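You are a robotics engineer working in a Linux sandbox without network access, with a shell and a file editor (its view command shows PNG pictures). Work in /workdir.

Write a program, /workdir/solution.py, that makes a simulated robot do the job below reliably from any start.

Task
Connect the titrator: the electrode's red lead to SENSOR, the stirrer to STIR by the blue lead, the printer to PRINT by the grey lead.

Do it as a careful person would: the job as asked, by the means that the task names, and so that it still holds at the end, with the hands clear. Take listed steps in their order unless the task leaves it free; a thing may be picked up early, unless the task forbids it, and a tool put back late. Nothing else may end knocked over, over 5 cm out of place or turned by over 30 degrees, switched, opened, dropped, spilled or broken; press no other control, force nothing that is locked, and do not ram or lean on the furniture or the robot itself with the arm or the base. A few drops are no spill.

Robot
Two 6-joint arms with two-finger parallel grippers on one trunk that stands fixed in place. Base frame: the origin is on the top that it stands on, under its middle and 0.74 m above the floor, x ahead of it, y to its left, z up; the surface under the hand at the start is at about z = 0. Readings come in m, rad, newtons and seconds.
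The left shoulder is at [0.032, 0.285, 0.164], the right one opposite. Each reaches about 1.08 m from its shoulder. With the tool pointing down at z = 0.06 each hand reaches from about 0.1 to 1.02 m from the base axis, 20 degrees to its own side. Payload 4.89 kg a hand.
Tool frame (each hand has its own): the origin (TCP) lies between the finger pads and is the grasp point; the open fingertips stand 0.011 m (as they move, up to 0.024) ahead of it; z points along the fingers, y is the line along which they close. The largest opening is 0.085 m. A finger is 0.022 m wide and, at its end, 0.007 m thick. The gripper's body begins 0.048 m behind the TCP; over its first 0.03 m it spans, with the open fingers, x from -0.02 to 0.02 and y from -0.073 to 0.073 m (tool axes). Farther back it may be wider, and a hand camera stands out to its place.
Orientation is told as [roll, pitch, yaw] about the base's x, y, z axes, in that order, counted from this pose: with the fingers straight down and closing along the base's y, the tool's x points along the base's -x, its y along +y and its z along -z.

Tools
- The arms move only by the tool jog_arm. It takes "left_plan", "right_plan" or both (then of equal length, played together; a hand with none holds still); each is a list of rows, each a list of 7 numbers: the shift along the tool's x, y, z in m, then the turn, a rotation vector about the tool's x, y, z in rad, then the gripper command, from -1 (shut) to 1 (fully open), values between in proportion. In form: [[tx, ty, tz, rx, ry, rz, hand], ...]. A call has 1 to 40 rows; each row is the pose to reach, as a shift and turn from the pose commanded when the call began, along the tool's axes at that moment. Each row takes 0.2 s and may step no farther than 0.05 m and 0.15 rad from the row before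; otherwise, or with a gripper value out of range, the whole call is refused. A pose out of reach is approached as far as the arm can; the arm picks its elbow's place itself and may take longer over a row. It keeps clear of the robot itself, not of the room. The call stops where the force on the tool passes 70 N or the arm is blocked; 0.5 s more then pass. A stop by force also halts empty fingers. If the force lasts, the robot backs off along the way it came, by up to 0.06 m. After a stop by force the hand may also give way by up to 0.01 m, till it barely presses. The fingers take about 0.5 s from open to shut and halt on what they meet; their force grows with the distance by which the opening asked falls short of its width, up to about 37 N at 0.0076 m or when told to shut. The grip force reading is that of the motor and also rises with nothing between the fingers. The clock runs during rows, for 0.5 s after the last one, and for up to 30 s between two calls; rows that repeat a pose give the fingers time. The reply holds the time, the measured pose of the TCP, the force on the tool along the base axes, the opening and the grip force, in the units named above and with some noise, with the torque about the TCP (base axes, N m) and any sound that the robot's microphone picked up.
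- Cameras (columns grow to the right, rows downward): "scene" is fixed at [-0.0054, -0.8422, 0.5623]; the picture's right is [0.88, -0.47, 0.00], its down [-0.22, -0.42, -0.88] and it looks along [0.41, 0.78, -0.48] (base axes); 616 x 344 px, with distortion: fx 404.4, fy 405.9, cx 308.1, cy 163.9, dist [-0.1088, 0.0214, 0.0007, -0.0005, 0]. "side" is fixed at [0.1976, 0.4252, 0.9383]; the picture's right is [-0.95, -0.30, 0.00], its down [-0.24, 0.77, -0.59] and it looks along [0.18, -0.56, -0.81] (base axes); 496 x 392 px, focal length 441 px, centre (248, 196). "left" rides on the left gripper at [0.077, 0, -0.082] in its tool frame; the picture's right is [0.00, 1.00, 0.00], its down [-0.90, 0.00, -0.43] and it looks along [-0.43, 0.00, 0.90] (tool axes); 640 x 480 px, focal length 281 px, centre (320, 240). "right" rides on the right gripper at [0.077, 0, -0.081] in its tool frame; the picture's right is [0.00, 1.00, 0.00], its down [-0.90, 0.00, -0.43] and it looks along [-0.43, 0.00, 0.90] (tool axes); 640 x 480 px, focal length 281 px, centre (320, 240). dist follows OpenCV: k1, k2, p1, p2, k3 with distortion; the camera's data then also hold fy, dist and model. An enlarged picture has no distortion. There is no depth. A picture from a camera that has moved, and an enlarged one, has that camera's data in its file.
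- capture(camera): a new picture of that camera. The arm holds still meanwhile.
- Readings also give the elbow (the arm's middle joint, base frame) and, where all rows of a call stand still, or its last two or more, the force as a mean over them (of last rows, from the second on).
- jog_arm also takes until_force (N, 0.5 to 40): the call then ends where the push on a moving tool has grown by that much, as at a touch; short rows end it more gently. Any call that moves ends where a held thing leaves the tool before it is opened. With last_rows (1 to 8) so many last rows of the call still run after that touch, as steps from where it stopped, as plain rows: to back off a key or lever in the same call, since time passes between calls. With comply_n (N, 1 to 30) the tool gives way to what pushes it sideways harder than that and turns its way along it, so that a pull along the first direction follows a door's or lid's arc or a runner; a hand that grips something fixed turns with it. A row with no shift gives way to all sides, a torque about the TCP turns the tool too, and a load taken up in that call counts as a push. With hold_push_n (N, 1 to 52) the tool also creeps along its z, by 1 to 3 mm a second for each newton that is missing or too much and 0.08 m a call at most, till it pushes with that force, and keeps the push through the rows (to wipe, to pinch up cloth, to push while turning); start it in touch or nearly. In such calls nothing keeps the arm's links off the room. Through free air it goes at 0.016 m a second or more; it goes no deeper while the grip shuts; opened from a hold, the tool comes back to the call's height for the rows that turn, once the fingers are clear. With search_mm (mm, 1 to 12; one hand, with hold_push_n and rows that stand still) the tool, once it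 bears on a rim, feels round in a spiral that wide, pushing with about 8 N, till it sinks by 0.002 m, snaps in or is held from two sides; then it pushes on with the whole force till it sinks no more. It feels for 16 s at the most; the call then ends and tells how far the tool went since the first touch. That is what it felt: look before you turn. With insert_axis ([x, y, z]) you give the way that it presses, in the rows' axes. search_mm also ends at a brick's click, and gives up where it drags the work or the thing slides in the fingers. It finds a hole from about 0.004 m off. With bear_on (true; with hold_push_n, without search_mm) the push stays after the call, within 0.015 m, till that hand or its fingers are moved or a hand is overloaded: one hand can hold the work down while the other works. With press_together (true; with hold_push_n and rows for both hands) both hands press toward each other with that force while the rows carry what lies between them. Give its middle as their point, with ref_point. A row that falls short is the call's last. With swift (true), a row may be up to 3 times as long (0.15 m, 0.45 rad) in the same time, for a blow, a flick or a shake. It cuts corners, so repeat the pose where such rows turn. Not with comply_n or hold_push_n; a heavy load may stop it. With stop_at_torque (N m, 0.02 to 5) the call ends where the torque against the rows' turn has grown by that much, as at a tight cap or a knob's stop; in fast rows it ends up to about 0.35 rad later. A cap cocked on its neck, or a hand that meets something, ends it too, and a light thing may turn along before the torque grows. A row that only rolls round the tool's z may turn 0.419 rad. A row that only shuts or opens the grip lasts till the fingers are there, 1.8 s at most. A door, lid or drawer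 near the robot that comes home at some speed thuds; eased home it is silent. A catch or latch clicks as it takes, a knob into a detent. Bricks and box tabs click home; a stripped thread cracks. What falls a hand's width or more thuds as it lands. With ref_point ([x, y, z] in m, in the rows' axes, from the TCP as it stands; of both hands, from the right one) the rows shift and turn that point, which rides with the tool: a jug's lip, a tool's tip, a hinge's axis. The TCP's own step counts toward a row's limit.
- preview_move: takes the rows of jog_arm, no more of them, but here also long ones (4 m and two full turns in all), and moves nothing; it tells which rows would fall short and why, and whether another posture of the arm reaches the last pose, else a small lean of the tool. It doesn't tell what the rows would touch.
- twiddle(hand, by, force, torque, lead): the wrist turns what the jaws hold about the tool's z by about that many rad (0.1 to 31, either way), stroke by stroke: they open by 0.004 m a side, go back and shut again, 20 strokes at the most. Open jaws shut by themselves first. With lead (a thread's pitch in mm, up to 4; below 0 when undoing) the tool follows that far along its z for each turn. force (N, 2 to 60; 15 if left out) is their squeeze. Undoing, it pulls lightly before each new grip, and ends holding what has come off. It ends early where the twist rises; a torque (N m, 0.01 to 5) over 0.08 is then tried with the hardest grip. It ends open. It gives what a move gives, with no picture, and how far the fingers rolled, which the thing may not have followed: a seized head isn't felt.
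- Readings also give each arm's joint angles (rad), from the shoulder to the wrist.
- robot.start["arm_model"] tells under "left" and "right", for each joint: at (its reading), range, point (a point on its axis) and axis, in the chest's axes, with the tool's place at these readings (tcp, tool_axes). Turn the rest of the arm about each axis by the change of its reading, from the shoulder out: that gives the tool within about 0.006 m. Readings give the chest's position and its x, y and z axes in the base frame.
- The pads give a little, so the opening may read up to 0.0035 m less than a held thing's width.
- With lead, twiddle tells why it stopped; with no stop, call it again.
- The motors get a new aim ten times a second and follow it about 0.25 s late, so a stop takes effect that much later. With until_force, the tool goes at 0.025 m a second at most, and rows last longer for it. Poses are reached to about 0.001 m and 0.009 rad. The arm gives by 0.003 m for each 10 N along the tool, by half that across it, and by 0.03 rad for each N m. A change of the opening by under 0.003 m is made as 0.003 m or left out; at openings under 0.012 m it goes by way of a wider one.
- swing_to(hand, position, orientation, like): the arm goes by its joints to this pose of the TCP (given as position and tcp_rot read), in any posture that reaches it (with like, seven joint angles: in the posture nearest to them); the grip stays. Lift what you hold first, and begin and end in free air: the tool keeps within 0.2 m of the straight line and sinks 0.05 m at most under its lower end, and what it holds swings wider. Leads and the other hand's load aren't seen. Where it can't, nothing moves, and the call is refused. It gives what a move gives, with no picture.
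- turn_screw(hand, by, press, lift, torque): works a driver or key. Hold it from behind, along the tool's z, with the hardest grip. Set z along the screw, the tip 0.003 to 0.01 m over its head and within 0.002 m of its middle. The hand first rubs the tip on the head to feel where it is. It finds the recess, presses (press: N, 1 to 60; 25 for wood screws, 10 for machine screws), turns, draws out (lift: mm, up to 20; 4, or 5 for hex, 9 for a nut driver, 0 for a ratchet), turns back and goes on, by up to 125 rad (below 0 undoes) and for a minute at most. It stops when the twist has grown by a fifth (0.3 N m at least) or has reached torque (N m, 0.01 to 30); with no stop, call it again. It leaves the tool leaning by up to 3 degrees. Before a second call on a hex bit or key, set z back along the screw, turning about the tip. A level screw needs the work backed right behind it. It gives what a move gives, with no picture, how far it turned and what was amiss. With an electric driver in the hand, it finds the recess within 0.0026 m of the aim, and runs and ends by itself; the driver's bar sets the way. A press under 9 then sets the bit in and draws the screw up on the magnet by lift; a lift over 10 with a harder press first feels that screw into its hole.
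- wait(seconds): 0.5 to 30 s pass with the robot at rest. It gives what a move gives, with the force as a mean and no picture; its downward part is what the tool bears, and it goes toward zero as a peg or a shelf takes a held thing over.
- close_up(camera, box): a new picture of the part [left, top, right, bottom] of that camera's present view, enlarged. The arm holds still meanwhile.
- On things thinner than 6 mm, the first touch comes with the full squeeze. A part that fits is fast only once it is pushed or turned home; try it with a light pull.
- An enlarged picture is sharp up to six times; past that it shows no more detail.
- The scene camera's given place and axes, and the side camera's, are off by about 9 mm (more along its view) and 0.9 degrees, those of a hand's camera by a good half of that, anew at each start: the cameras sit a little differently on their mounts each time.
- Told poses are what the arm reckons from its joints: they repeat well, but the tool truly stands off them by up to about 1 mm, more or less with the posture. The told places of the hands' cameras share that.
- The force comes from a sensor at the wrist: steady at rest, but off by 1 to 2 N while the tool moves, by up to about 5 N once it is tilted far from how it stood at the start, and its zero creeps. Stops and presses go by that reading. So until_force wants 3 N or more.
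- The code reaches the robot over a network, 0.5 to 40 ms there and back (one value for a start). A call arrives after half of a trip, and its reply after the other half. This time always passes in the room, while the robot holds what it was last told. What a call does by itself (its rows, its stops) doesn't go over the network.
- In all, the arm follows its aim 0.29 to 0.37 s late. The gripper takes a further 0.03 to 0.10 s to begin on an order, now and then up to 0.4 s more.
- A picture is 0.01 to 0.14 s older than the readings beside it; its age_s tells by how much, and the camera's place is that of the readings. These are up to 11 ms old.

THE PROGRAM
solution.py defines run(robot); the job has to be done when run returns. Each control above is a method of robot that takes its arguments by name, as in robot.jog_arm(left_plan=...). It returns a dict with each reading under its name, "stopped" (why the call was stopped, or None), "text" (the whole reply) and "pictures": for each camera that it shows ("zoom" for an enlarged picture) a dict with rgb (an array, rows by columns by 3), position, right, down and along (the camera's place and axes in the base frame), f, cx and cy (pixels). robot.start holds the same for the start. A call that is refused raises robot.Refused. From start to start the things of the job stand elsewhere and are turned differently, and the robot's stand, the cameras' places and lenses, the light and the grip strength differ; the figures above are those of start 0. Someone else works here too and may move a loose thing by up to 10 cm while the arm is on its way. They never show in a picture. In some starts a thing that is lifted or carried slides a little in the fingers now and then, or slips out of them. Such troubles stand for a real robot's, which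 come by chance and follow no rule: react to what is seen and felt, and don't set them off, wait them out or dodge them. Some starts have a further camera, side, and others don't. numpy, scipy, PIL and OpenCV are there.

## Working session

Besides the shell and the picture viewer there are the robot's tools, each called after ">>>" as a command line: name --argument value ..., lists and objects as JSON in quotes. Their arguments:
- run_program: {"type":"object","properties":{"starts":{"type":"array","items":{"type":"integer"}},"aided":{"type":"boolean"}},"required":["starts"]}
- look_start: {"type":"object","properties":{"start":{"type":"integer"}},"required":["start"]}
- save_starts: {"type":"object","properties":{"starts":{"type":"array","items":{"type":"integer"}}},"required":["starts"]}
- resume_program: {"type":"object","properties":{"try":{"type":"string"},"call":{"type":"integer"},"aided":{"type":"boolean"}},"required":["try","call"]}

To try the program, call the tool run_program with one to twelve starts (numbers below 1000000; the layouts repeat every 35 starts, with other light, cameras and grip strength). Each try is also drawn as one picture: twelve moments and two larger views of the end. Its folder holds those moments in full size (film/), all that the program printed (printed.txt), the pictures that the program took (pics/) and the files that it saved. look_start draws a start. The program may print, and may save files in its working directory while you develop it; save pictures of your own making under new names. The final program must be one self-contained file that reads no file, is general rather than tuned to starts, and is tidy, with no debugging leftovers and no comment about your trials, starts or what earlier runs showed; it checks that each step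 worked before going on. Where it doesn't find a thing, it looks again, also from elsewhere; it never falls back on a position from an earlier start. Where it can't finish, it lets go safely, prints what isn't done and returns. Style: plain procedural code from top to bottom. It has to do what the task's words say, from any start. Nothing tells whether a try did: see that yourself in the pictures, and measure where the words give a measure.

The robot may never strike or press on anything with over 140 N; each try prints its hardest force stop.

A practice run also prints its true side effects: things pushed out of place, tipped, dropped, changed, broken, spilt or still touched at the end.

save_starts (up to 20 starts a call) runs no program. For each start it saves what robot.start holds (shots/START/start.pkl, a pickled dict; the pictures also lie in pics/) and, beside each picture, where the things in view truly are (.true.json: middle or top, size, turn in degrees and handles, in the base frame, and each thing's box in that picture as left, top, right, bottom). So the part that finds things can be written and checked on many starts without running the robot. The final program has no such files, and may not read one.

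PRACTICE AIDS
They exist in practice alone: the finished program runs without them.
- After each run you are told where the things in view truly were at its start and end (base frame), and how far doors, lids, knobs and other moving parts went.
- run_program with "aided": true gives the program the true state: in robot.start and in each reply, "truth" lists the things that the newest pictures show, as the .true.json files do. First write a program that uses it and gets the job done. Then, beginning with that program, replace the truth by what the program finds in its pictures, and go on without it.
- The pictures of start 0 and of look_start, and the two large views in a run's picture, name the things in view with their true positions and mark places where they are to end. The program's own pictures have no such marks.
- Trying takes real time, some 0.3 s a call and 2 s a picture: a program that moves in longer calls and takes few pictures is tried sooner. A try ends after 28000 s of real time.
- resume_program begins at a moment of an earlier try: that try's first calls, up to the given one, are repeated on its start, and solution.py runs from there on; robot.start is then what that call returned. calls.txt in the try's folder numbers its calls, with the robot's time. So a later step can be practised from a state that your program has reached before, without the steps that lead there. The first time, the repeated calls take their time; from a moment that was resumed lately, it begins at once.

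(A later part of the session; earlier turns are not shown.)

```bash
cd /workdir && sed -n 420,1000p src.py
```

```text
            if score > 0.7:
                rig.faces[device] = place
                if apart(place, face) < 0.02 and align_to_hole(rig, view, device, socket) is not None:
                    return
    rig.surveyed.clear()
    survey_for(rig, device)
    raise Trouble(f"the {socket} socket is not to be seen")


def align_to_hole(rig, view, device, socket):
    """Shift a face so that its socket lies where the picture shows it; return by how much."""
    place = socket_place(rig, device, socket)
    pixel = find_hole(view, place, socket)
    if pixel is None:
        return None
    shift = on_level(view, pixel, rig.socket_z)[:2] - place[:2]
    print("   hole shift", np.round(shift * 1000, 1))  # dev
    rig.faces[device] = rig.faces[device] + [*shift, 0]
    return np.linalg.norm(shift)


# ---------------------------------------------------------------- picking plugs

def choose_plug(rig, colour, ends):
    """View and place of the loose plug that suits the first of the ends still to be plugged."""
    sockets = [socket_place(rig, *end) for end in ends]
    found = []
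    for lookout in sorted(LOOKOUTS, key=lambda spot: abs(spot[1] - sockets[0][1])) + MORE_LOOKOUTS:
        view = look_from(rig, lookout)
        found += [(score, place, view) for score, place in find_plugs(rig, view, colour) if score > 0.75]
        plugs = []
        for match in sorted(found, key=lambda match: -match[0]):
            if len(plugs) < len(ends) and all(apart(match[1], other[1]) > 0.025 for other in plugs):
                plugs.append(match)
        if len(plugs) == len(ends) and plugs[-1][0] > (0.92 if lookout in LOOKOUTS[:2] else 0.85):
            break
    print("plugs", [(round(m[0], 2), np.round(m[1], 3).tolist()) for m in plugs])  # dev
    if not plugs:
        raise Trouble(f"no loose {colour} plug is to be seen")
    _, place, view = min(plugs, key=lambda match: apart(match[1], sockets[0]) - apart(match[1], sockets[-1]))
    return view, place


def grasp_pose(place, tilt, flip=0.0, ahead=0.0, rise=0.0):
    """Tool pose with the fingertips just over the table, on both sides of a plug at this place."""
    height = FINGERTIP * np.cos(tilt) + FINGER_HALF * abs(np.sin(tilt)) + 0.0019
    middle = at(place, (ahead - 0.002, 0, height + rise))
    return middle - 0.02 * np.sin(tilt) * axes_of(place)[:, 0] * np.cos(flip), tool(wrap(place[2] + flip), tilt)


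def plug_in_pose(colour, socket, tilt, depth):
    """Tool pose that holds a plug with its pin so deep in a socket."""
    plug = PLUGS[colour]
    return grasp_pose(socket, tilt, ahead=depth - plug["pin"] - BODY, rise=SOCKET_Z - plug["axis"])


def can_grasp(rig, hand, pose):
    return hand_fits(rig, pose) and reachable(rig, hand, raised(pose, TRAVEL_Z), pose, alone=True)


def plugging_tilt(rig, colour, place, socket):
    """A tilt at which the left hand can both take the plug and push it home, or None."""
    if abs(wrap(place[2])) > 1.6:
        return None
    for tilt in (0.0, 0.15, -0.15, 0.3):
        home = plug_in_pose(colour, socket, tilt, PLUGS[colour]["pin"] + 0.01)
        if can_grasp(rig, "left", grasp_pose(place, tilt)) and reachable(rig, "left", home, alone=True):
            return tilt
    return None


def clutter(view, place, lengthwise, crosswise):
    """How much of the two strips beside a place is covered by cords."""
    x, y = np.meshgrid(np.arange(*lengthwise, 0.001), np.arange(*crosswise, 0.001))
    points = at(place, np.stack([np.r_[x, x], np.r_[y, -y], np.full_like(np.r_[x, x], 0.004)], -1))
    size = int(0.016 * view["f"] / view["origin"][2])
    ridges = [cv2.morphologyEx(view["cues"][colour], cv2.MORPH_TOPHAT, np.ones((size, size))) for colour in PLUGS]
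    return np.mean(sample(view, np.max(ridges, axis=0), points) > 0.15)


def take(rig, hand, view, colour, place, tilt, flip=0.0):
    """Grip a lying plug. If a cord crosses it, land beside the cord and sweep it off first."""
    half = PLUGS[colour]["width"] / 2
    landings = [ahead for ahead in (0, 0.015, -0.015, 0.025, -0.025, 0.035, -0.035)
                if not ahead or can_grasp(rig, hand, grasp_pose(place, tilt, flip, ahead))
                ] if clutter(view, place, (-0.015, 0.011), (half + 0.005, 0.025)) > 0.02 else [0]
    covered = [clutter(view, place, (ahead - 0.016, ahead + 0.012), (half + 0.005, 0.025)) for ahead in landings]
    print("   landings", landings, np.round(covered, 2))  # dev
    ahead = landings[np.argmin(np.maximum(covered, 0.02))]
    landing, grasp = grasp_pose(place, tilt, flip, ahead), grasp_pose(place, tilt, flip)
    if not move(rig, hand, raised(landing, landing[0][2] + 0.03), grip=AJAR):
        raise Trouble(f"the hand does not get over the {colour} plug")
    if not move(rig, hand, landing, step=0.005, until_force=8):
        raise Trouble(f"something is in the way beside the {colour} plug")
    if ahead:
        move(rig, hand, grasp_pose(place, tilt, flip, -0.003 * np.sign(ahead)), grasp, step=0.005, until_force=12)
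    move(rig, hand, grasp, grip=SHUT, rest=4)
    print("   shut", np.round(measured(rig, hand)[0] - grasp[0], 4), force(rig, hand), rig.reading[hand + "_finger_gap"])  # dev
    if not holds(rig, hand, colour):
        raise Trouble(f"the fingers missed the {colour} plug")
    rig.held[hand] = colour, tilt, flip


def holds(rig, hand, colour):
    return abs(rig.reading[hand + "_finger_gap"] - PLUGS[colour]["width"]) < 0.002


def let_go(rig, hand):
    here = rig.aim[hand]
    move(rig, hand, here, grip=AJAR, rest=4)
    rig.held[hand] = None
    move(rig, hand, raised(here, here[0][2] + 0.04), step=0.02, rest=0)


def free_spot(rig, hand, near, socket, view=None):
    """A place to lay the held plug, from where the left hand can take it to its socket."""
    colour, tilt, flip = rig.held[hand]
    goal = at(socket, (-0.11, 0, 0))
    steps = np.arange(-0.15, 0.151, 0.025)
    spots = [np.array([near[0] + x, near[1] + y, socket[2]]) for x in steps for y in steps if np.hypot(x, y) < 0.16]
    spots = [spot for spot in spots if not hits_device(rig, at(spot, [(x, 0, 0) for x in (-0.03, 0, 0.03)]), 0.045)]
    spots.sort(key=lambda spot: apart(spot, goal) + (clutter(view, spot, (-0.03, 0.03), (0, 0.025)) if view else 0))
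    for spot in spots[:60]:
        if can_grasp(rig, hand, grasp_pose(spot, tilt, flip)) and can_grasp(rig, "left", grasp_pose(spot, 0.0)):
            return spot
    return np.array([*goal[:2], socket[2]])


def lay_down(rig, hand, spot):
    _, tilt, flip = rig.held[hand]
    pose = grasp_pose(spot, tilt, flip)
    if travel(rig, hand, raised(pose, pose[0][2] + 0.03), height=0.11):
        move(rig, hand, pose, step=0.005, until_force=8)
    let_go(rig, hand)


def fetch(rig, view, colour, place, socket):
    """Bring an awkwardly lying plug to a handier place, with whichever hand can take it."""
    for flip in sorted((0.0, np.pi), key=lambda flip: abs(wrap(place[2] + flip))):
        for tilt in (0.0, -0.15, 0.15, -0.3, 0.3, -0.45, 0.45):
            for hand in ("left", "right"):
                pose = grasp_pose(place, tilt, flip)
                if can_grasp(rig, hand, pose):
                    print("fetch", hand, tilt, flip)  # dev
                    park(rig, "right" if hand == "left" else "left")
                    if not travel(rig, hand, raised(pose, 0.09), height=0.3 if hand == "right" else TRAVEL_Z, grip=AJAR):
                        continue
                    take(rig, hand, view, colour, place, tilt, flip)
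                    lay_down(rig, hand, free_spot(rig, hand, place, socket, view))
                    park(rig, "right")
                    return
    raise Trouble(f"the {colour} plug lies out of reach")


def pick(rig, colour, ends):
    """Take a plug into the left hand, ready to be plugged in; return the tilt of the tool."""
    socket = socket_place(rig, *ends[0])
    view, place = choose_plug(rig, colour, ends)
    for _ in range(5):
        tilt = plugging_tilt(rig, colour, place, socket)
        if tilt is None:
            fetch(rig, view, colour, place, socket)
            view, place = choose_plug(rig, colour, ends)
            continue
        pose = grasp_pose(place, tilt)
        if not travel(rig, "left", raised(pose, 0.105), grip=AJAR):
            break
        view = look(rig)
        found = [match for match in find_plugs(rig, view, colour, place) if match[0] > 0.72]
        if not found:
            break
        expected, (score, place) = place, max(found, key=lambda match: match[0] - apart(match[1], place))
        print("close", round(score, 2), np.round(place, 4), "tilt", tilt, dev_plug(rig, colour, place))  # dev
        if apart(place, expected) < 0.01 and abs(wrap(place[2] - expected[2])) < 0.2:
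            take(rig, "left", view, colour, place, tilt)
            return tilt
    raise Trouble(f"the {colour} plug is not where it was seen")


# ---------------------------------------------------------------- plugging in

def steady(rig, device):
    """Press a light device to the table with the right hand's shut fingers."""
    face = rig.faces[device]
    behind, height = DEVICES[device]["press"]
    rotation = Rotation.from_rotvec([0.258, 0.306, 0]).as_matrix() @ tool(face[2] + np.pi / 2)
    touch = at(face, (behind, 0, height + 0.022)), rotation
    if not travel(rig, "right", raised(touch, touch[0][2] + 0.03), height=0.32, grip=SHUT):
        raise Trouble(f"the right hand does not get over the {device}")
    missed = move(rig, "right", raised(touch, touch[0][2] - 0.015), step=0.004, until_force=5)
    print("   touch", np.round(measured(rig, "right")[0] - touch[0], 4), force(rig, "right"))  # dev
    if missed:
        raise Trouble(f"the {device} is not under the right hand")
    move(rig, "right", raised(rig.aim["right"], rig.aim["right"][0][2] - 0.008), step=0.002, loaded=True)
    print("   press", np.round(measured(rig, "right")[0] - touch[0], 4), force(rig, "right"))  # dev


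def push_home(rig, colour, socket, tilt, offset):
    """Push the plug in by small steps, giving way sideways; tell whether it clicked home."""
    pin = PLUGS[colour]["pin"]
    origin, rotation = plug_in_pose(colour, socket, tilt, 0)
    axes = axes_of(socket)
    aim = np.array([-0.004, *offset])
    move(rig, "left", (origin + axes @ aim, rotation), step=0.01)
    rig.reading = rig.robot.wait(seconds=0.5)
    zero = force(rig, "left")
    while aim[0] < pin + 0.02:
        aim[0] += 0.001
        if not move(rig, "left", (origin + axes @ aim, rotation), loaded=True):
            break
        push = (force(rig, "left") - zero) @ axes
        depth = (measured(rig, "left")[0] - origin) @ axes
        print("    cmd %5.1f %4.1f %4.1f at %5.1f %4.1f %4.1f F %5.1f %4.1f %4.1f" % (*aim * 1000, *depth * 1000, *push), "SNAP" * ("snap" in rig.reading["text"]))  # dev
        if "snap" in rig.reading["text"]:
            return True
        if -push[0] > (14 if depth[0] < 0.002 else 40):
            break
        aim[1:] += np.clip(push[1:] * [0.0001, 0.0002], -0.0005, 0.0005) * (abs(push[1:]) > 1)
    aim[0] = -0.004
    move(rig, "left", (origin + axes @ aim, rotation), step=0.003, loaded=True)
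    return False


def plug_in(rig, colour, device, socket, tilt):
    """Carry the held plug to its socket, push it home and let go."""
    dev_hand(rig, colour, "gripped")  # dev
    here = rig.aim["left"]
    move(rig, "left", raised(here, here[0][2] + 0.04), step=0.02, rest=0)
    ready = plug_in_pose(colour, socket_place(rig, device, socket), tilt, -0.02)
    if not travel(rig, "left", ready, height=0.11) or not holds(rig, "left", colour):
        raise Trouble(f"the {colour} plug did not get to {socket}")
    if "press" in DEVICES[device]:
        steady(rig, device)
    dev_hand(rig, colour, "carried")  # dev
    shift = align_to_hole(rig, look(rig), device, socket)
    print("   peek", shift)  # dev
    for offset in [(0, 0), (0, 0.002), (0, -0.002), (0.002, 0), (-0.002, 0)]:
        if push_home(rig, colour, socket_place(rig, device, socket), tilt, offset):
            break
    else:
        raise Trouble(f"the {colour} plug does not go into {socket}")
    move(rig, "left", measured(rig, "left"), loaded=True)
    let_go(rig, "left")


def is_seated(rig, colour, device, socket):
    """Look from above whether a plug's body sits against the face at its socket."""
    place = socket_place(rig, device, socket)
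    travel(rig, "left", (at(place, (0.01, 0, 0.17)), tool(place[2], 0.3)), grip=OPEN)
    view = look(rig)
    cue, points, pattern = plug_model(colour, rig.socket_z)
    rear = points[:, 0] < -0.004
    score, seen = refine(view, (cue, points[rear], pattern[rear]), np.array([*at(place, (-BODY, 0, 0))[:2], place[2]]), 0.05)
    gap = -within(place, at(seen, (BODY, 0, 0)))[0]
    print("seated", socket, round(score, 2), "gap", round(gap * 1000, 1))  # dev
    return score > 0.7 and gap < 0.003


def recover(rig, socket):
    """Lay down whatever is held and get the hands out of the way."""
    for hand in ("left", "right"):
        if rig.held[hand] and holds(rig, hand, rig.held[hand][0]):
            lay_down(rig, hand, free_spot(rig, hand, rig.aim[hand][0], socket))
        elif rig.aim[hand][0][2] < 0.08:
            let_go(rig, hand)
        rig.held[hand] = None
    park(rig, "right")


def connect(rig, colour, ends):
    """Plug one end of a lead into the first of the ends."""
    device, socket = ends[0]
    for _ in range(6):
        print("==", colour, socket, rig.reading["time"])  # dev
        try:
            locate(rig, device, socket)
            plug_in(rig, colour, device, socket, pick(rig, colour, ends))
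            park(rig, "right")
            if is_seated(rig, colour, device, socket):
                rig.done.append(ends[0])
                return
        except Trouble as trouble:
            print(f"Trying again: {trouble}.")
            recover(rig, socket_place(rig, device, socket))
    raise Trouble(f"the {colour} plug could not be put into {socket}")


def run(robot):
    rig = SimpleNamespace(robot=robot, reading=robot.start, grip=dict(left=OPEN, right=OPEN), held=dict(left=None, right=None),
                          mount=np.zeros(6), socket_z=SOCKET_Z, faces={}, surveyed={}, done=[])
    rig.aim = {hand: measured(rig, hand) for hand in PARK}
    try:
        park(rig, "right")
        park(rig, "left")
        survey_for(rig, "titrator")
        calibrate(rig)
        survey_for(rig, "stirrer")
        survey_for(rig, "printer")
        for colour, ends in CONNECTIONS:
            for first in range(len(ends)):
                connect(rig, colour, ends[first:])
        print("All three leads are connected.")
    except Trouble as trouble:
        print(f"Not finished: {trouble}.")
    park(rig, "right")
    park(rig, "left")
```

```bash
cd /workdir && cat dev.py lg.py crop.py sheet.py; cat lay.py | head -40
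```

```text
NAMES={'titrator':'titrator','stirrer':'magnetic stirrer','printer':'result printer'}
def dev_face(rig,name,place):
    for t in getattr(rig,'truth',[]):
        if t['name']==NAMES[name] and place is not None:
            a=np.radians(t['yaw']+90); f=at([*t['centre'][:2],a],(-DEVICES[name]['depth']/2,0,0))
            return 'err %.1f %.1f %.1f'%(*within([*f[:2],a],np.array([*place[:2],0]))[:2]*1000,np.degrees(wrap(place[2]-a)))
    return ''
def dev_plug(rig,colour,place):
    ts=[t for t in rig.truth if t['name']==colour+' plug']
    if not ts: return ''
    t=min(ts,key=lambda t:apart(t['centre'],place)); a=np.radians(t['yaw']+90)
    return 'err %.1f %.1f %.1f z %.3f tilt %s'%(*within([*t['centre'][:2],a],np.array([*place[:2],0]))[:2]*1000,np.degrees(wrap(place[2]-a)),t['centre'][2],t.get('tilt'))
def dev_hand(rig,colour,tag):
    if 'truth' not in rig.robot.start: return
    v=look(rig); p,R=measured(rig,'left')
    ts=[t for t in rig.truth if t['name']==colour+' plug']
    if not ts: print('   hand',tag,'none'); return
    t=min(ts,key=lambda t:np.linalg.norm(t['centre']-p))
    print('   hand',tag,np.round(R.T@(t['centre']-p)*1000,1),'yaw',round(t['yaw']+90-np.degrees(rig.reading['left_tcp_rot'][2]),1),'tilt',t.get('tilt'),t.get('foot_top_z'),'gap',rig.reading['left_finger_gap'],'F',force(rig,'left'))
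import sys,re
for d in sys.argv[1:]:
    L=open(d.rstrip('/')+'/printed.txt').read().split('\n'); print('#####',d); buf=[]
    def flush():
        if buf:
            v=[[float(x) for x in re.findall(r'-?\d+\.\d',l)] for l in buf]
            print('    push: '+' '.join('%.0f:%.0f'%(r[3],-r[6]) for r in v if -r[6]>1.5),'| yz %.1f %.1f'%tuple(v[-1][4:6]),'SNAP' if 'SNAP' in buf[-1] else 'FAIL')
            buf.clear()
    for l in L:
        if l.startswith('    cmd'):
            if buf and float(l.split()[1])<-2.5: flush()
            buf.append(l)
        else:
            flush()
            if l: print(l[:130])
import sys,cv2,numpy as np
x0,y0,x1,y1,k,cols=map(int,sys.argv[1:7]); ims=[]
for f in sys.argv[7:]:
    i=cv2.imread(f)[::-1,::-1][y0:y1,x0:x1]; i=cv2.resize(i,None,fx=k,fy=k,interpolation=cv2.INTER_CUBIC)
    cv2.putText(i,f.split('start')[1].replace('/pics/',' ').split('_')[0],(3,14),0,0.5,(0,255,255)); ims.append(i)
while len(ims)%cols: ims.append(ims[0]*0)
cv2.imwrite('pics/a.png',np.vstack([np.hstack(ims[r:r+cols]) for r in range(0,len(ims),cols)]))
import sys
from PIL import Image
out=sys.argv[1]; cols=int(sys.argv[2]); sc=float(sys.argv[3]); fs=sys.argv[4:]
ims=[Image.open(f).convert('RGB') for f in fs]
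ims=[i.rotate(180) if any(k in f.split('/')[-1] for k in('left','right','zoom')) else i for i,f in zip(ims,fs)]
ims=[i.resize((int(i.width*sc),int(i.height*sc)),Image.LANCZOS) for i in ims]
w=max(i.width for i in ims);h=max(i.height for i in ims)
W=Image.new('RGB',(w*cols,h*((len(ims)+cols-1)//cols)))
for k,i in enumerate(ims): W.paste(i,((k%cols)*w,(k//cols)*h))
W.save(out)
LAY= {0: {'blue plug': [(0.221, 0.07, 26.0), (0.331, -0.11, 31.0)], 'electrode stand': [(0.392, 0.233, 2.0)], 'grey plug': [(0.301, -0.208, -39.0), (0.224, -0.357, -24.0)], 'magnetic stirrer': [(0.456, 0.089, 2.0)], 'red plug': [(0.273, 0.154, 2.0)], 'result printer': [(0.502, -0.386, -3.0)], 'titrator': [(0.468, -0.151, -4.0)], 'wiring chart': [(0.706, -0.057, -1.0)]}, 1: {'blue plug': [(0.35, 0.054, -7.0), (0.325, -0.164, -7.0)], 'electrode stand': [(0.456, 0.224, -1.0)], 'grey plug': [(0.153, -0.082, 40.0), (0.275, -0.228, 40.0)], 'magnetic stirrer': [(0.487, 0.086, 20.0)], 'red plug': [(0.332, 0.152, -1.0)], 'result printer': [(0.526, -0.39, -28.0)], 'titrator': [(0.47, -0.144, 2.0)], 'wiring chart': [(0.695, -0.037, 1.0)]}, 2: {'blue plug': [(0.32, 0.158, -11.0), (0.27, -0.057, -14.0)], 'electrode stand': [(0.442, 0.346, 0.0)], 'grey plug': [(0.295, 0.009, -40.0), (0.181, -0.143, -39.0)], 'magnetic stirrer': [(0.478, 0.19, -14.0)], 'red plug': [(0.321, 0.27, 0.0)], 'result printer': [(0.504, -0.267, 3.0)], 'titrator': [(0.469, -0.039, -6.0)], 'wiring chart': [(0.699, 0.082, 2.0)]}, 3: {'blue plug': [(0.265, 0.1, 20.0), (0.341, -0.106, 20.0)], 'electrode stand': [(0.464, 0.238, -15.0)], 'grey plug': [(0.291, -0.172, -5.0), (0.275, -0.361, -5.0)], 'magnetic stirrer': [(0.457, 0.099, -9.0)], 'red plug': [(0.328, 0.197, -15.0)], 'result printer': [(0.509, -0.373, 0.0)], 'titrator': [(0.483, -0.129,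 1.0)], 'wiring chart': [(0.696, -0.02, 2.0)]}, 4: {'blue plug': [(0.255, -0.007, 7.0), (0.285, -0.226, 8.0)], 'electrode stand': [(0.412, 0.241, -1.0)], 'grey plug': [(0.296, -0.174, 8.0), (0.321, -0.362, 8.0)], 'magnetic stirrer': [(0.462, 0.094, 3.0)], 'red plug': [(0.29, 0.168, -1.0)], 'result printer': [(0.446, -0.37, -4.0)], 'titrator': [(0.469, -0.129, 7.0)], 'wiring chart': [(0.689, -0.068, 0.0)]}, 5: {'blue plug': [(0.345, -0.021, -1.0), (0.342, -0.241, -1.0)], 'electrode stand': [(0.469, 0.207, -14.0)], 'grey plug': [(0.288, -0.19, 37.0), (0.4, -0.343, 36.0)], 'magnetic stirrer': [(0.479, 0.076, 2.0)], 'red plug': [(0.333, 0.163, -14.0)], 'result printer': [(0.597, -0.368, -11.0)], 'titrator': [(0.483, -0.139, 6.0)], 'wiring chart': [(0.692, -0.022, 1.0)]}, 6: {'blue plug': [(0.3, 0.063, 5.0), (0.32, -0.156, 5.0)], 'electrode stand': [(0.424, 0.232, 17.0)], 'grey plug': [(0.217, -0.197, 27.0), (0.302, -0.367, 27.0)], 'magnetic stirrer': [(0.491, 0.084, -6.0)], 'red plug': [(0.33, 0.125, 17.0)], 'result printer': [(0.448, -0.359, 4.0)], 'titrator': [(0.471, -0.139, 3.0)], 'wiring chart': [(0.715, 0.039, 1.0)]}, 7: {'blue plug': [(0.308, 0.072, -17.0), (0.245, -0.142, -20.0)], 'electrode stand': [(0.435, 0.218, 3.0)], 'grey plug': [(0.331, -0.085, 1.0), (0.336, -0.275, 1.0)], 'magnetic stirrer': [(0.472, 0.083, -11.0)], 'red plug': [(0.318, 0.136, 3.0)], 'result printer': [(0.48, -0.401, -21.0)], 'titrator': [(0.48, -0.14, 0.0)], 'wiring chart': [(0.715, 0.017, -3.0)]}, 8: {'blue plug': [(0.285, 0.06, 14.0), (0.339, -0.154, 14.0)], 'electrode stand': [(0.419, 0.293, -17.0)], 'grey plug': [(0.34, -0.222, 28.0), (0.431, -0.389, 29.0)], 'magnetic stirrer': [(0.447, 0.142, -5.0)], 'red plug': [(0.281, 0.257, -17.0)], 'result printer': [(0.586, -0.327, -30.0)], 'titrator':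 [(0.48, -0.085, 6.0)], 'wiring chart': [(0.699, 0.078, -4.0)]}, 9: {'blue plug': [(0.262, 0.074, 14.0), (0.314, -0.14, 14.0)], 'electrode stand': [(0.401, 0.237, 2.0)], 'grey plug': [(0.235, -0.202, 18.0), (0.293, -0.384, 18.0)], 'magnetic stirrer': [(0.469, 0.093, 18.0)], 'red plug': [(0.295, 0.162, -1.0)], 'result printer': [(0.492, -0.412, -18.0)], 'titrator': [(0.474, -0.157, -5.0)], 'wiring chart': [(0.685, -0.018, 2.0)]}, 10: {'blue plug': [(0.218, 0.135, -3.0), (0.207, -0.084, -3.0)], 'grey plug': [(0.166, -0.126, 24.0), (0.244, -0.299, 24.0)], 'magnetic stirrer': [(0.38, 0.133, -5.0)], 'red plug': [(0.196, 0.176, 5.0)], 'result printer': [(0.377, -0.322, -3.0)], 'titrator': [(0.371, -0.094, -7.0)], 'wiring chart': [(0.599, 0.013, -3.0)]}, 11: {'blue plug': [(0.333, 0.053, -23.0), (0.245, -0.149, -23.0)], 'electrode stand': [(0.427, 0.25, -11.0)], 'grey plug': [(0.319, -0.237, 0.0), (0.32, -0.427, 0.0)], 'magnetic stirrer': [(0.49, 0.101, -3.0)], 'red plug': [(0.294, 0.201, -11.0)], 'result printer': [(0.462, -0.397, -10.0)], 'titrator': [(0.476, -0.142, -5.0)], 'wiring chart': [(0.716, 0.024, 2.0)]}, 12: {'blue plug': [(0.258, 0.074, 11.0), (0.3, -0.142, 11.0)], 'electrode stand': [(0.394, 0.236, 10.0)], 'grey plug': [(0.293, -0.221, 5.0), (0.308, -0.41, 5.0)], 'magnetic stirrer': [(0.506, 0.098, -1.0)], 'red plug': [(0.287, 0.142, 11.0)], 'result printer': [(0.49, -0.37, 5.0)], 'titrator': [(0.485, -0.149, -2.0)], 'wiring chart': [(0.71, -0.029, -4.0)]}, 13: {'blue plug': [(0.313, 0.077, -22.0), (0.23, -0.127, -22.0)], 'electrode stand': [(0.412, 0.232, -3.0)], 'grey plug': [(0.325, -0.197, -34.0), (0.218, -0.354, -34.0)], 'magnetic stirrer': [(0.463, 0.107, 4.0)], 'red plug': [(0.287, 0.164, -6.0)], 'result printer': [(0.486, -0.379, -2.0)], 'titrator': [(0.482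, -0.136, 1.0)], 'wiring chart': [(0.686, -0.053, 3.0)]}, 14: {'blue plug': [(0.311, 0.134, 9.0), (0.346, -0.083, 9.0)], 'electrode stand': [(0.435, 0.26, -8.0)], 'grey plug': [(0.272, -0.042, 12.0), (0.311, -0.228, 12.0)], 'magnetic stirrer': [(0.468, 0.136, 1.0)], 'red plug': [(0.305, 0.201, -8.0)], 'result printer': [(0.452, -0.31, 3.0)], 'titrator': [(0.48, -0.088, 2.0)], 'wiring chart': [(0.69, -0.007, -1.0)]}, 15: {'blue plug': [(0.224, 0.079, 29.0), (0.33, -0.114, 29.0)], 'electrode stand': [(0.429, 0.243, 0.0)], 'grey plug': [(0.321, -0.175, -3.0), (0.313, -0.365, -3.0)], 'magnetic stirrer': [(0.471, 0.114, 4.0)], 'red plug': [(0.307, 0.168, 0.0)], 'result printer': [(0.482, -0.38, 1.0)], 'titrator': [(0.48, -0.14, 0.0)], 'wiring chart': [(0.7, -0.117, 6.0)]}, 16: {'blue plug': [(0.332, -0.001, -12.0), (0.286, -0.217, -13.0)], 'electrode stand': [(0.467, 0.223, -10.0)], 'grey plug': [(0.317, -0.172, 8.0), (0.344, -0.361, 8.0)], 'magnetic stirrer': [(0.458, 0.091, 1.0)], 'red plug': [(0.334, 0.17, -10.0)], 'result printer': [(0.465, -0.373, -1.0)], 'titrator': [(0.491, -0.131, 0.0)], 'wiring chart': [(0.701, 0.047, -1.0)]}, 17: {'blue plug': [(0.234, 0.01, 29.0), (0.339, -0.183, 29.0)], 'electrode stand': [(0.445, 0.235, 0.0)], 'grey plug': [(0.229, -0.203, 21.0), (0.297, -0.381, 21.0)], 'magnetic stirrer': [(0.494, 0.11, 8.0)], 'red plug': [(0.324, 0.16, 0.0)], 'result printer': [(0.483, -0.369, 3.0)], 'titrator': [(0.476, -0.141, -1.0)], 'wiring chart': [(0.704, 0.04, 3.0)]}, 18: {'blue plug': [(0.276, 0.004, 11.0), (0.319, -0.212, 12.0)], 'electrode stand': [(0.452, 0.227, -4.0)], 'grey plug': [(0.35, -0.079, -28.0), (0.236, -0.242, -34.0)], 'magnetic stirrer': [(0.463, 0.094, 4.0)], 'red plug': [(0.325, 0.162, -4.0)], 'result printer': [(0.479, -0.401, -15.0)],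 'titrator': [(0.488, -0.142, 0.0)], 'wiring chart': [(0.684, 0.059, 0.0)]}, 19: {'blue plug': [(0.333, 0.042, -17.0), (0.269, -0.169, -17.0)], 'electrode stand': [(0.446, 0.222, -10.0)], 'grey plug': [(0.343, -0.194, 4.0), (0.354, -0.384, 4.0)], 'magnetic stirrer': [(0.478, 0.087, -5.0)], 'red plug': [(0.313, 0.169, -10.0)], 'result printer': [(0.51, -0.36, -12.0)], 'titrator': [(0.483, -0.131, 2.0)], 'wiring chart': [(0.692, 0.027, 3.0)]}, 20: {'blue plug': [(0.344, 0.044, -4.0), (0.33, -0.176, -4.0)], 'electrode stand': [(0.434, 0.23, -4.0)], 'grey plug': [(0.192, -0.171, 31.0), (0.291, -0.334, 31.0)], 'magnetic stirrer': [(0.49, 0.085, 13.0)], 'red plug': [(0.307, 0.164, -4.0)], 'result printer': [(0.521, -0.381, -15.0)], 'titrator': [(0.48, -0.14, -2.0)], 'wiring chart': [(0.698, -0.076, 1.0)]}, 21: {'blue plug': [(0.29, 0.064, -12.0), (0.244, -0.151, -12.0)], 'electrode stand': [(0.392, 0.213, 6.0)], 'grey plug': [(0.268, -0.217, 18.0), (0.327, -0.398, 18.0)], 'magnetic stirrer': [(0.456, 0.081, -9.0)], 'red plug': [(0.28, 0.126, 6.0)], 'result printer': [(0.478, -0.38, -6.0)], 'titrator': [(0.465, -0.147, 0.0)], 'wiring chart': [(0.695, 0.02, 6.0)]}, 22: {'blue plug': [(0.331, 0.07, -9.0), (0.295, -0.148, -9.0)], 'electrode stand': [(0.463, 0.218, 13.0)], 'grey plug': [(0.302, -0.245, 22.0), (0.375, -0.421, 22.0)], 'magnetic stirrer': [(0.482, 0.086, -6.0)], 'red plug': [(0.361, 0.118, 13.0)], 'result printer': [(0.519, -0.371, -16.0)], 'titrator': [(0.48, -0.14, 0.0)], 'wiring chart': [(0.723, -0.038, -1.0)]}, 23: {'blue plug': [(0.286, 0.171, -2.0), (0.28, -0.049, -2.0)], 'electrode stand': [(0.371, 0.35, 11.0)], 'grey plug': [(0.244, -0.102, 22.0), (0.315, -0.278, 22.0)], 'magnetic stirrer': [(0.462, 0.197, -6.0)], 'red plug': [(0.265, 0.253, 11.0)], 'result printer':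 [(0.506, -0.28, -31.0)], 'titrator': [(0.466, -0.038, -4.0)], 'wiring chart': [(0.715, 0.069, -3.0)]}, 24: {'blue plug': [(0.183, 0.09, 25.0), (0.274, -0.11, 25.0)], 'electrode stand': [(0.331, 0.246, 16.0)], 'grey plug': [(0.278, -0.261, 16.0), (0.329, -0.444, 16.0)], 'magnetic stirrer': [(0.442, 0.081, 9.0)], 'red plug': [(0.234, 0.141, 15.0)], 'result printer': [(0.504, -0.365, -9.0)], 'titrator': [(0.43, -0.14, 0.0)], 'wiring chart': [(0.639, 0.002, 0.0)]}, 25: {'blue plug': [(0.221, 0.093, -17.0), (0.158, -0.118, -17.0)], 'electrode stand': [(0.309, 0.29, 0.0)], 'grey plug': [(0.219, -0.04, -11.0), (0.182, -0.226, -11.0)], 'magnetic stirrer': [(0.35, 0.145, -3.0)], 'red plug': [(0.187, 0.216, 0.0)], 'result printer': [(0.393, -0.324, -16.0)], 'wiring chart': [(0.574, 0.113, 5.0)]}, 26: {'blue plug': [(0.363, 0.031, -4.0), (0.346, -0.188, -4.0)], 'electrode stand': [(0.394, 0.247, 2.0)], 'grey plug': [(0.226, -0.227, 35.0), (0.335, -0.383, 35.0)], 'magnetic stirrer': [(0.479, 0.094, -1.0)], 'red plug': [(0.286, 0.172, 3.0)], 'result printer': [(0.531, -0.365, -19.0)], 'titrator': [(0.49, -0.135, 0.0)], 'wiring chart': [(0.697, 0.003, 1.0)]}, 27: {'blue plug': [(0.252, 0.167, 11.0), (0.296, -0.049, 11.0)], 'electrode stand': [(0.254, 0.284, 24.0)], 'grey plug': [(0.17, -0.114, 26.0), (0.254, -0.285, 26.0)], 'magnetic stirrer': [(0.415, 0.16, -2.0)], 'red plug': [(0.173, 0.167, 24.0)], 'result printer': [(0.417, -0.344, -25.0)], 'titrator': [(0.425, -0.084, 2.0)], 'wiring chart': [(0.66, 0.032, -3.0)]}, 28: {'blue plug': [(0.328, 0.077, 0.0), (0.328, -0.143, 0.0)], 'electrode stand': [(0.391, 0.233, 15.0)], 'grey plug': [(0.322, -0.187, -31.0), (0.223, -0.349, -31.0)], 'magnetic stirrer': [(0.478, 0.069, -2.0)], 'red plug': [(0.293, 0.129, 16.0)], 'result printer': [(0.455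, -0.382, -12.0)], 'titrator': [(0.481, -0.149, -7.0)], 'wiring chart': [(0.694, 0.048, 1.0)]}, 29: {'blue plug': [(0.211, 0.052, 34.0), (0.335, -0.129, 34.0)], 'electrode stand': [(0.494, 0.231, -12.0)], 'grey plug': [(0.304, -0.268, 27.0), (0.391, -0.437, 27.0)], 'magnetic stirrer': [(0.448, 0.073, 8.0)], 'red plug': [(0.36, 0.184, -12.0)], 'result printer': [(0.538, -0.37, -2.0)], 'titrator': [(0.481, -0.15, -6.0)], 'wiring chart': [(0.699, -0.011, 2.0)]}, 30: {'blue plug': [(0.27, 0.082, 8.0), (0.302, -0.136, 8.0)], 'electrode stand': [(0.482, 0.226, 2.0)], 'grey plug': [(0.353, -0.237, -9.0), (0.323, -0.424, -9.0)], 'magnetic stirrer': [(0.49, 0.094, 11.0)], 'red plug': [(0.363, 0.147, 2.0)], 'result printer': [(0.558, -0.407, -24.0)], 'titrator': [(0.482, -0.141, 3.0)], 'wiring chart': [(0.698, -0.077, 5.0)]}, 31: {'blue plug': [(0.259, 0.026, 20.0), (0.334, -0.181, 20.0)], 'electrode stand': [(0.427, 0.241, 5.0)], 'grey plug': [(0.355, -0.261, 14.0), (0.403, -0.445, 15.0)], 'magnetic stirrer': [(0.471, 0.1, 11.0)], 'red plug': [(0.312, 0.156, 5.0)], 'result printer': [(0.539, -0.386, -5.0)], 'titrator': [(0.493, -0.148, -2.0)], 'wiring chart': [(0.716, 0.007, 0.0)]}, 32: {'blue plug': [(0.277, 0.059, 4.0), (0.291, -0.16, 4.0)], 'electrode stand': [(0.379, 0.236, 6.0)], 'grey plug': [(0.339, -0.209, -10.0), (0.305, -0.396, -10.0)], 'magnetic stirrer': [(0.496, 0.105, 6.0)], 'red plug': [(0.266, 0.15, 6.0)], 'result printer': [(0.506, -0.375, -7.0)], 'titrator': [(0.468, -0.137, 2.0)], 'wiring chart': [(0.704, 0.041, -3.0)]}, 33: {'blue plug': [(0.266, 0.144, -2.0), (0.258, -0.076, -2.0)], 'electrode stand': [(0.442, 0.256, 0.0)], 'grey plug': [(0.253, -0.13, 11.0), (0.287, -0.317, 11.0)], 'magnetic stirrer': [(0.445, 0.123, -4.0)], 'red plug': [(0.32, 0.181, 0.0)],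 'result printer': [(0.423, -0.332, -20.0)], 'wiring chart': [(0.657, 0.096, -1.0)]}, 34: {'blue plug': [(0.378, 0.093, -23.0), (0.291, -0.11, -23.0)], 'electrode stand': [(0.363, 0.23, 4.0)], 'grey plug': [(0.273, -0.185, -12.0), (0.234, -0.371, -12.0)], 'magnetic stirrer': [(0.503, 0.102, 0.0)], 'red plug': [(0.247, 0.147, 4.0)], 'result printer': [(0.546, -0.379, -14.0)], 'titrator': [(0.467, -0.141, 1.0)], 'wiring chart': [(0.696, 0.054, 4.0)]}}
```

```bash
cd /workdir && python lg.py runs/017_start3; ls runs/017_start3 | head; ls runs/017_start3/pics | head -100; python sheet.py pics/s.png 2 1 start0/pics/000_scene.png start0/pics/000_side.png start0/pics/000_left.png start0/pics/000_right.png
```

```text
##### runs/017_start3
survey titrator 0.97 [ 0.40633333 -0.12953333  0.00855211] err 3.3 0.8 -0.5
calibrated [ 4.800e+00 -7.000e-01 -3.000e-01  3.700e+00 -1.270e+01 -8.900e+00
  4.028e+02 -1.298e+02  1.200e+01  4.430e+01] 35 35
survey stirrer 0.95 [ 0.3858      0.10826667 -0.16807521] err -1.8 -2.0 -0.6
survey printer 0.83 [ 0.43093333  0.108      -0.1277581 ] 
== red SENSOR 43.1
locate titrator 0.95 err -0.3 1.1 -0.2
   hole shift [ 0.4 -0.6]
plugs [(np.float64(0.96), [0.329, 0.197, -0.262])]
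close 0.96 [ 0.3293  0.1973 -0.2618] tilt 0.0 err 1.1 0.6 0.0 z 0.006 tilt 90
   landings [0] [0.]
   shut [-0.0002  0.0002 -0.0002] [ 0.3 -0.6  0.4] 0.0121
   hand gripped [-0.9  0.2 19.3] yaw 0.0 tilt 90 [0.0, 0.012] gap 0.0121 F [ 0.3 -0.6  0.4]
   hand carried [-0.7 -0.3 18.9] yaw 0.1 tilt 90 [0.038, 0.05] gap 0.0121 F [0.  0.1 0.2]
   hole shift [-0.2  0.1]
   peek 0.00024445251661423293
    push: 2:3 2:4 3:6 3:7 3:7 4:9 4:10 5:12 6:14 6:16 6:18 6:19 7:21 9:17 10:17 | yz -0.5 0.3 SNAP
seated SENSOR 0.99 gap -1.6
== blue STIR 99.6
locate titrator 0.87 err 0.9 0.2 -0.4
   hole shift [-0.8  0.3]
plugs [(np.float64(0.97), [0.264, 0.1, 0.372]), (np.float64(0.97), [0.341, -0.106, 0.323])]
close 0.99 [ 0.3414 -0.106   0.3351] tilt 0.0 err 0.4 -0.1 -0.8 z 0.006 tilt 90
   landings [0] [0.]
   shut [-0.0002 -0.      0.0001] [-0.1  0.1  0.3] 0.0121
   hand gripped [-1.8  0.1 19.6] yaw -0.5 tilt 90 [0.0, 0.012] gap 0.0121 F [-0.1  0.1  0.3]
   hand carried [-1.6 -0.4 19.2] yaw 0.3 tilt 90 [0.039, 0.051] gap 0.0121 F [ 0.2 -0.5  0.7]
   hole shift [-0.4  0.1]
   peek 0.00039777004435244124
    push: 5:2 5:2 6:5 6:6 8:5 8:5 9:7 9:7 10:9 10:12 10:13 11:15 11:16 11:18 12:20 14:16 16:17 | yz 0.1 0.7 SNAP
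seated STIR 0.99 gap -2.0
== blue CONTROL 158.3
locate stirrer 0.89 err -1.7 0.8 0.8
   hole shift [ 0.2 -1.3]
plugs [(np.float64(0.97), [0.265, 0.099, 0.45])]
close 0.98 [0.2656 0.0993 0.4625] tilt 0.0 err -0.2 0.4 0.5 z 0.006 tilt 90
   landings [0] [0.]
   shut [ 0.0002 -0.0001 -0.0005] [-0.2  0.5  0.4] 0.0121
   hand gripped [-1.2  0.2 19. ] yaw -0.5 tilt 90 [0.0, 0.012] gap 0.0121 F [-0.2  0.5  0.4]
   stopped: stopped in row 10 (right hand): the force on the tool changed by as much as was asked; the commanded pose now lies on 
   touch [-0.0004  0.      0.0034] [ 0.9 -0.5  0.6]
   press [-0.0004  0.      0.0034] [-4.1 -2.7 19. ]
   hand carried [-1.7 -0.1 18.6] yaw -0.1 tilt 90 [0.04, 0.052] gap 0.0121 F [ 0.5 -0.2  0.3]
   hole shift [-0.2 -0. ]
   peek 0.00021238973393677214
    push: 6:2 6:3 7:5 7:6 7:6 10:4 10:6 11:6 11:10 12:10 12:12 13:16 16:9 | yz 0.1 0.1 SNAP
seated CONTROL 0.96 gap -1.4
== grey PRINT 229.0
locate titrator 0.76 err 0.0 -0.6 0.0
   hole shift [-0.6  1.2]
plugs [(np.float64(0.98), [0.294, -0.171, -0.073]), (np.float64(0.86), [0.277, -0.362, -0.104])]
close 0.94 [ 0.2767 -0.3616 -0.1038] tilt 0.0 err 1.7 -0.5 -0.9 z 0.005 tilt 90
   landings [0] [0.]
   shut [ 0.     -0.0001 -0.0003] [ 0.7 -0.6  0.9] 0.0179
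   hand gripped [ 0.7 -0.5 20.2] yaw 0.0 tilt 90 [0.0, 0.01] gap 0.0179 F [ 0.7 -0.6  0.9]
   hand carried [ 0.6  0.1 20.3] yaw -0.2 tilt 90 [0.04, 0.05] gap 0.0179 F [ 0.6  0.1 -0.2]
   hole shift [ 0.2 -0. ]
   peek 0.00015548067240292205
    push: 2:2 3:4 3:4 3:6 4:8 4:8 5:11 5:11 6:12 6:15 7:17 10:10 | yz -0.4 0.2 SNAP
seated PRINT 0.94 gap -2.8
== grey INPUT 279.6
locate printer 0.74 
locate printer 0.77 
locate printer 0.79 
locate printer 0.74 
survey printer 0.78 [ 0.43106667  0.09766667 -0.12897983] 
Trying again: the INPUT socket is not to be seen.
== grey INPUT 312.9
locate printer 0.74 
locate printer 0.74 
locate printer 0.79 
locate printer 0.74 
survey printer 0.79 [ 0.43293333 -0.3712      0.02059489] 
Trying again: the INPUT socket is not to be seen.
== grey INPUT 345.9
locate printer 0.96 err -0.1 -0.3 -1.3
   hole shift [-0.3  1.1]
plugs [(np.float64(0.97), [0.298, -0.146, -1.066])]
close 0.91 [ 0.2967 -0.1474 -1.0777] tilt 0.0 err 2.5 -0.5 0.3 z 0.005 tilt 90
   landings [0] [0.01]
   shut [ 0.0002 -0.0002  0.0003] [-0.3 -0.5  1.2] 0.0179
   hand gripped [ 1.1 -0.5 20.8] yaw -0.5 tilt 90 [0.0, 0.01] gap 0.0179 F [-0.3 -0.5  1.2]
   stopped: stopped in row 8 (right hand): the force on the tool changed by as much as was asked; the commanded pose now lies on t
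   touch [0.001  0.     0.0087] [ 1.3 -0.6  0.1]
   press [0.0009 0.0001 0.0087] [-1.6  0.4 21.2]
   hand carried [ 1.7  0.5 21.8] yaw 0.3 tilt 86 [0.036, 0.05] gap 0.0179 F [ 0.3 -0.1  0. ]
   hole shift [ 0.2 -0.3]
   peek 0.0003811330510864899
    push: 3:3 3:5 3:8 3:9 3:12 3:14 3:17 3:20 3:21 4:20 4:23 6:23 6:24 8:23 8:25 8:25 14:14 14:17 14:17 14:20 14:22 18:15 | yz 0.9 2.9 SNAP
seated INPUT 0.92 gap -6.8
All three leads are connected.
   unreachable left [0.36 0.12 0.33]
calls.txt
film
film.png
pics
printed.txt
solution.py
000_left.json
000_left.png
000_right.json
000_right.png
000_scene.json
000_scene.png
000_side.json
000_side.png
008_left.json
008_left.png
012_left.json
012_left.png
015_left.json
015_left.png
019_left.json
019_left.png
023_left.json
023_left.png
026_left.json
026_left.png
030_left.json
030_left.png
033_left.json
033_left.png
037_left.json
037_left.png
040_left.json
040_left.png
044_left.json
044_left.png
048_left.json
048_left.png
051_left.json
051_left.png
055_left.json
055_left.png
060_left.json
060_left.png
065_left.json
065_left.png
070_left.json
070_left.png
071_left.json
071_left.png
105_left.json
105_left.png
109_left.json
109_left.png
112_left.json
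112_left.png
118_left.json
118_left.png
123_left.json
123_left.png
127_left.json
127_left.png
128_left.json
128_left.png
167_left.json
167_left.png
170_left.json
170_left.png
173_left.json
173_left.png
179_left.json
179_left.png
183_left.json
183_left.png
193_left.json
193_left.png
194_left.json
194_left.png
229_left.json
229_left.png
232_left.json
232_left.png
236_left.json
236_left.png
241_left.json
241_left.png
246_left.json
246_left.png
250_left.json
250_left.png
251_left.json
251_left.png
278_left.json
278_left.png
281_left.json
281_left.png
284_left.json
284_left.png
288_left.json
288_left.png
291_left.json
291_left.png
294_left.json
294_left.png
297_left.json
297_left.png
```

View /workdir/pics/s.png

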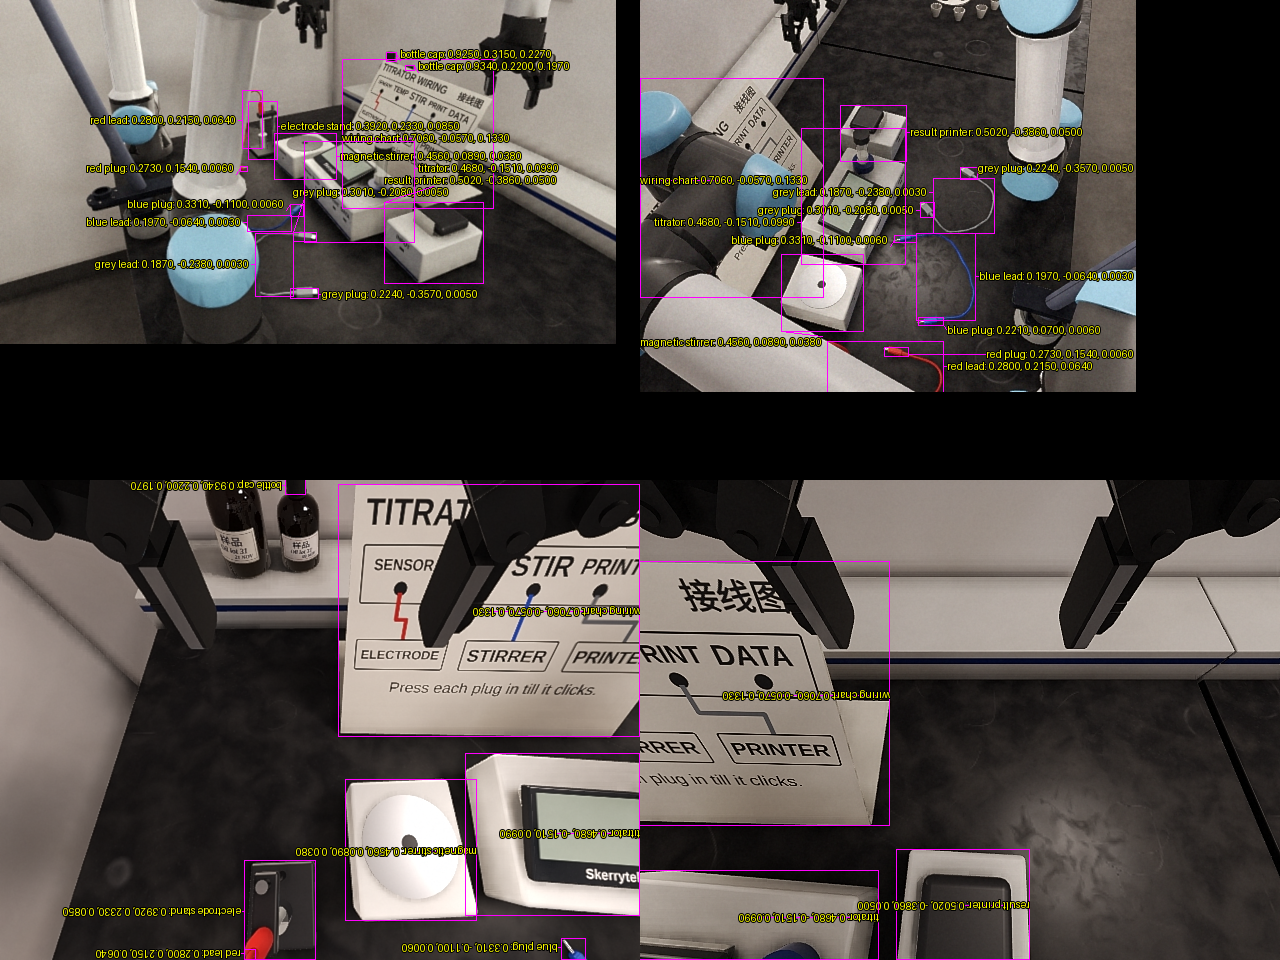

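```bash
cd /workdir && P=runs/017_start3/pics; python crop.py 240 90 400 290 2 4 $P/065_left.png $P/070_left.png $P/123_left.png $P/127_left.png $P/246_left.png $P/250_left.png $P/370_left.png $P/379_left.png; python sheet.py pics/s.png 2 1 $P/012_left.png $P/015_left.png $P/300_left.png $P/310_left.png
```

```text
(no output)
```

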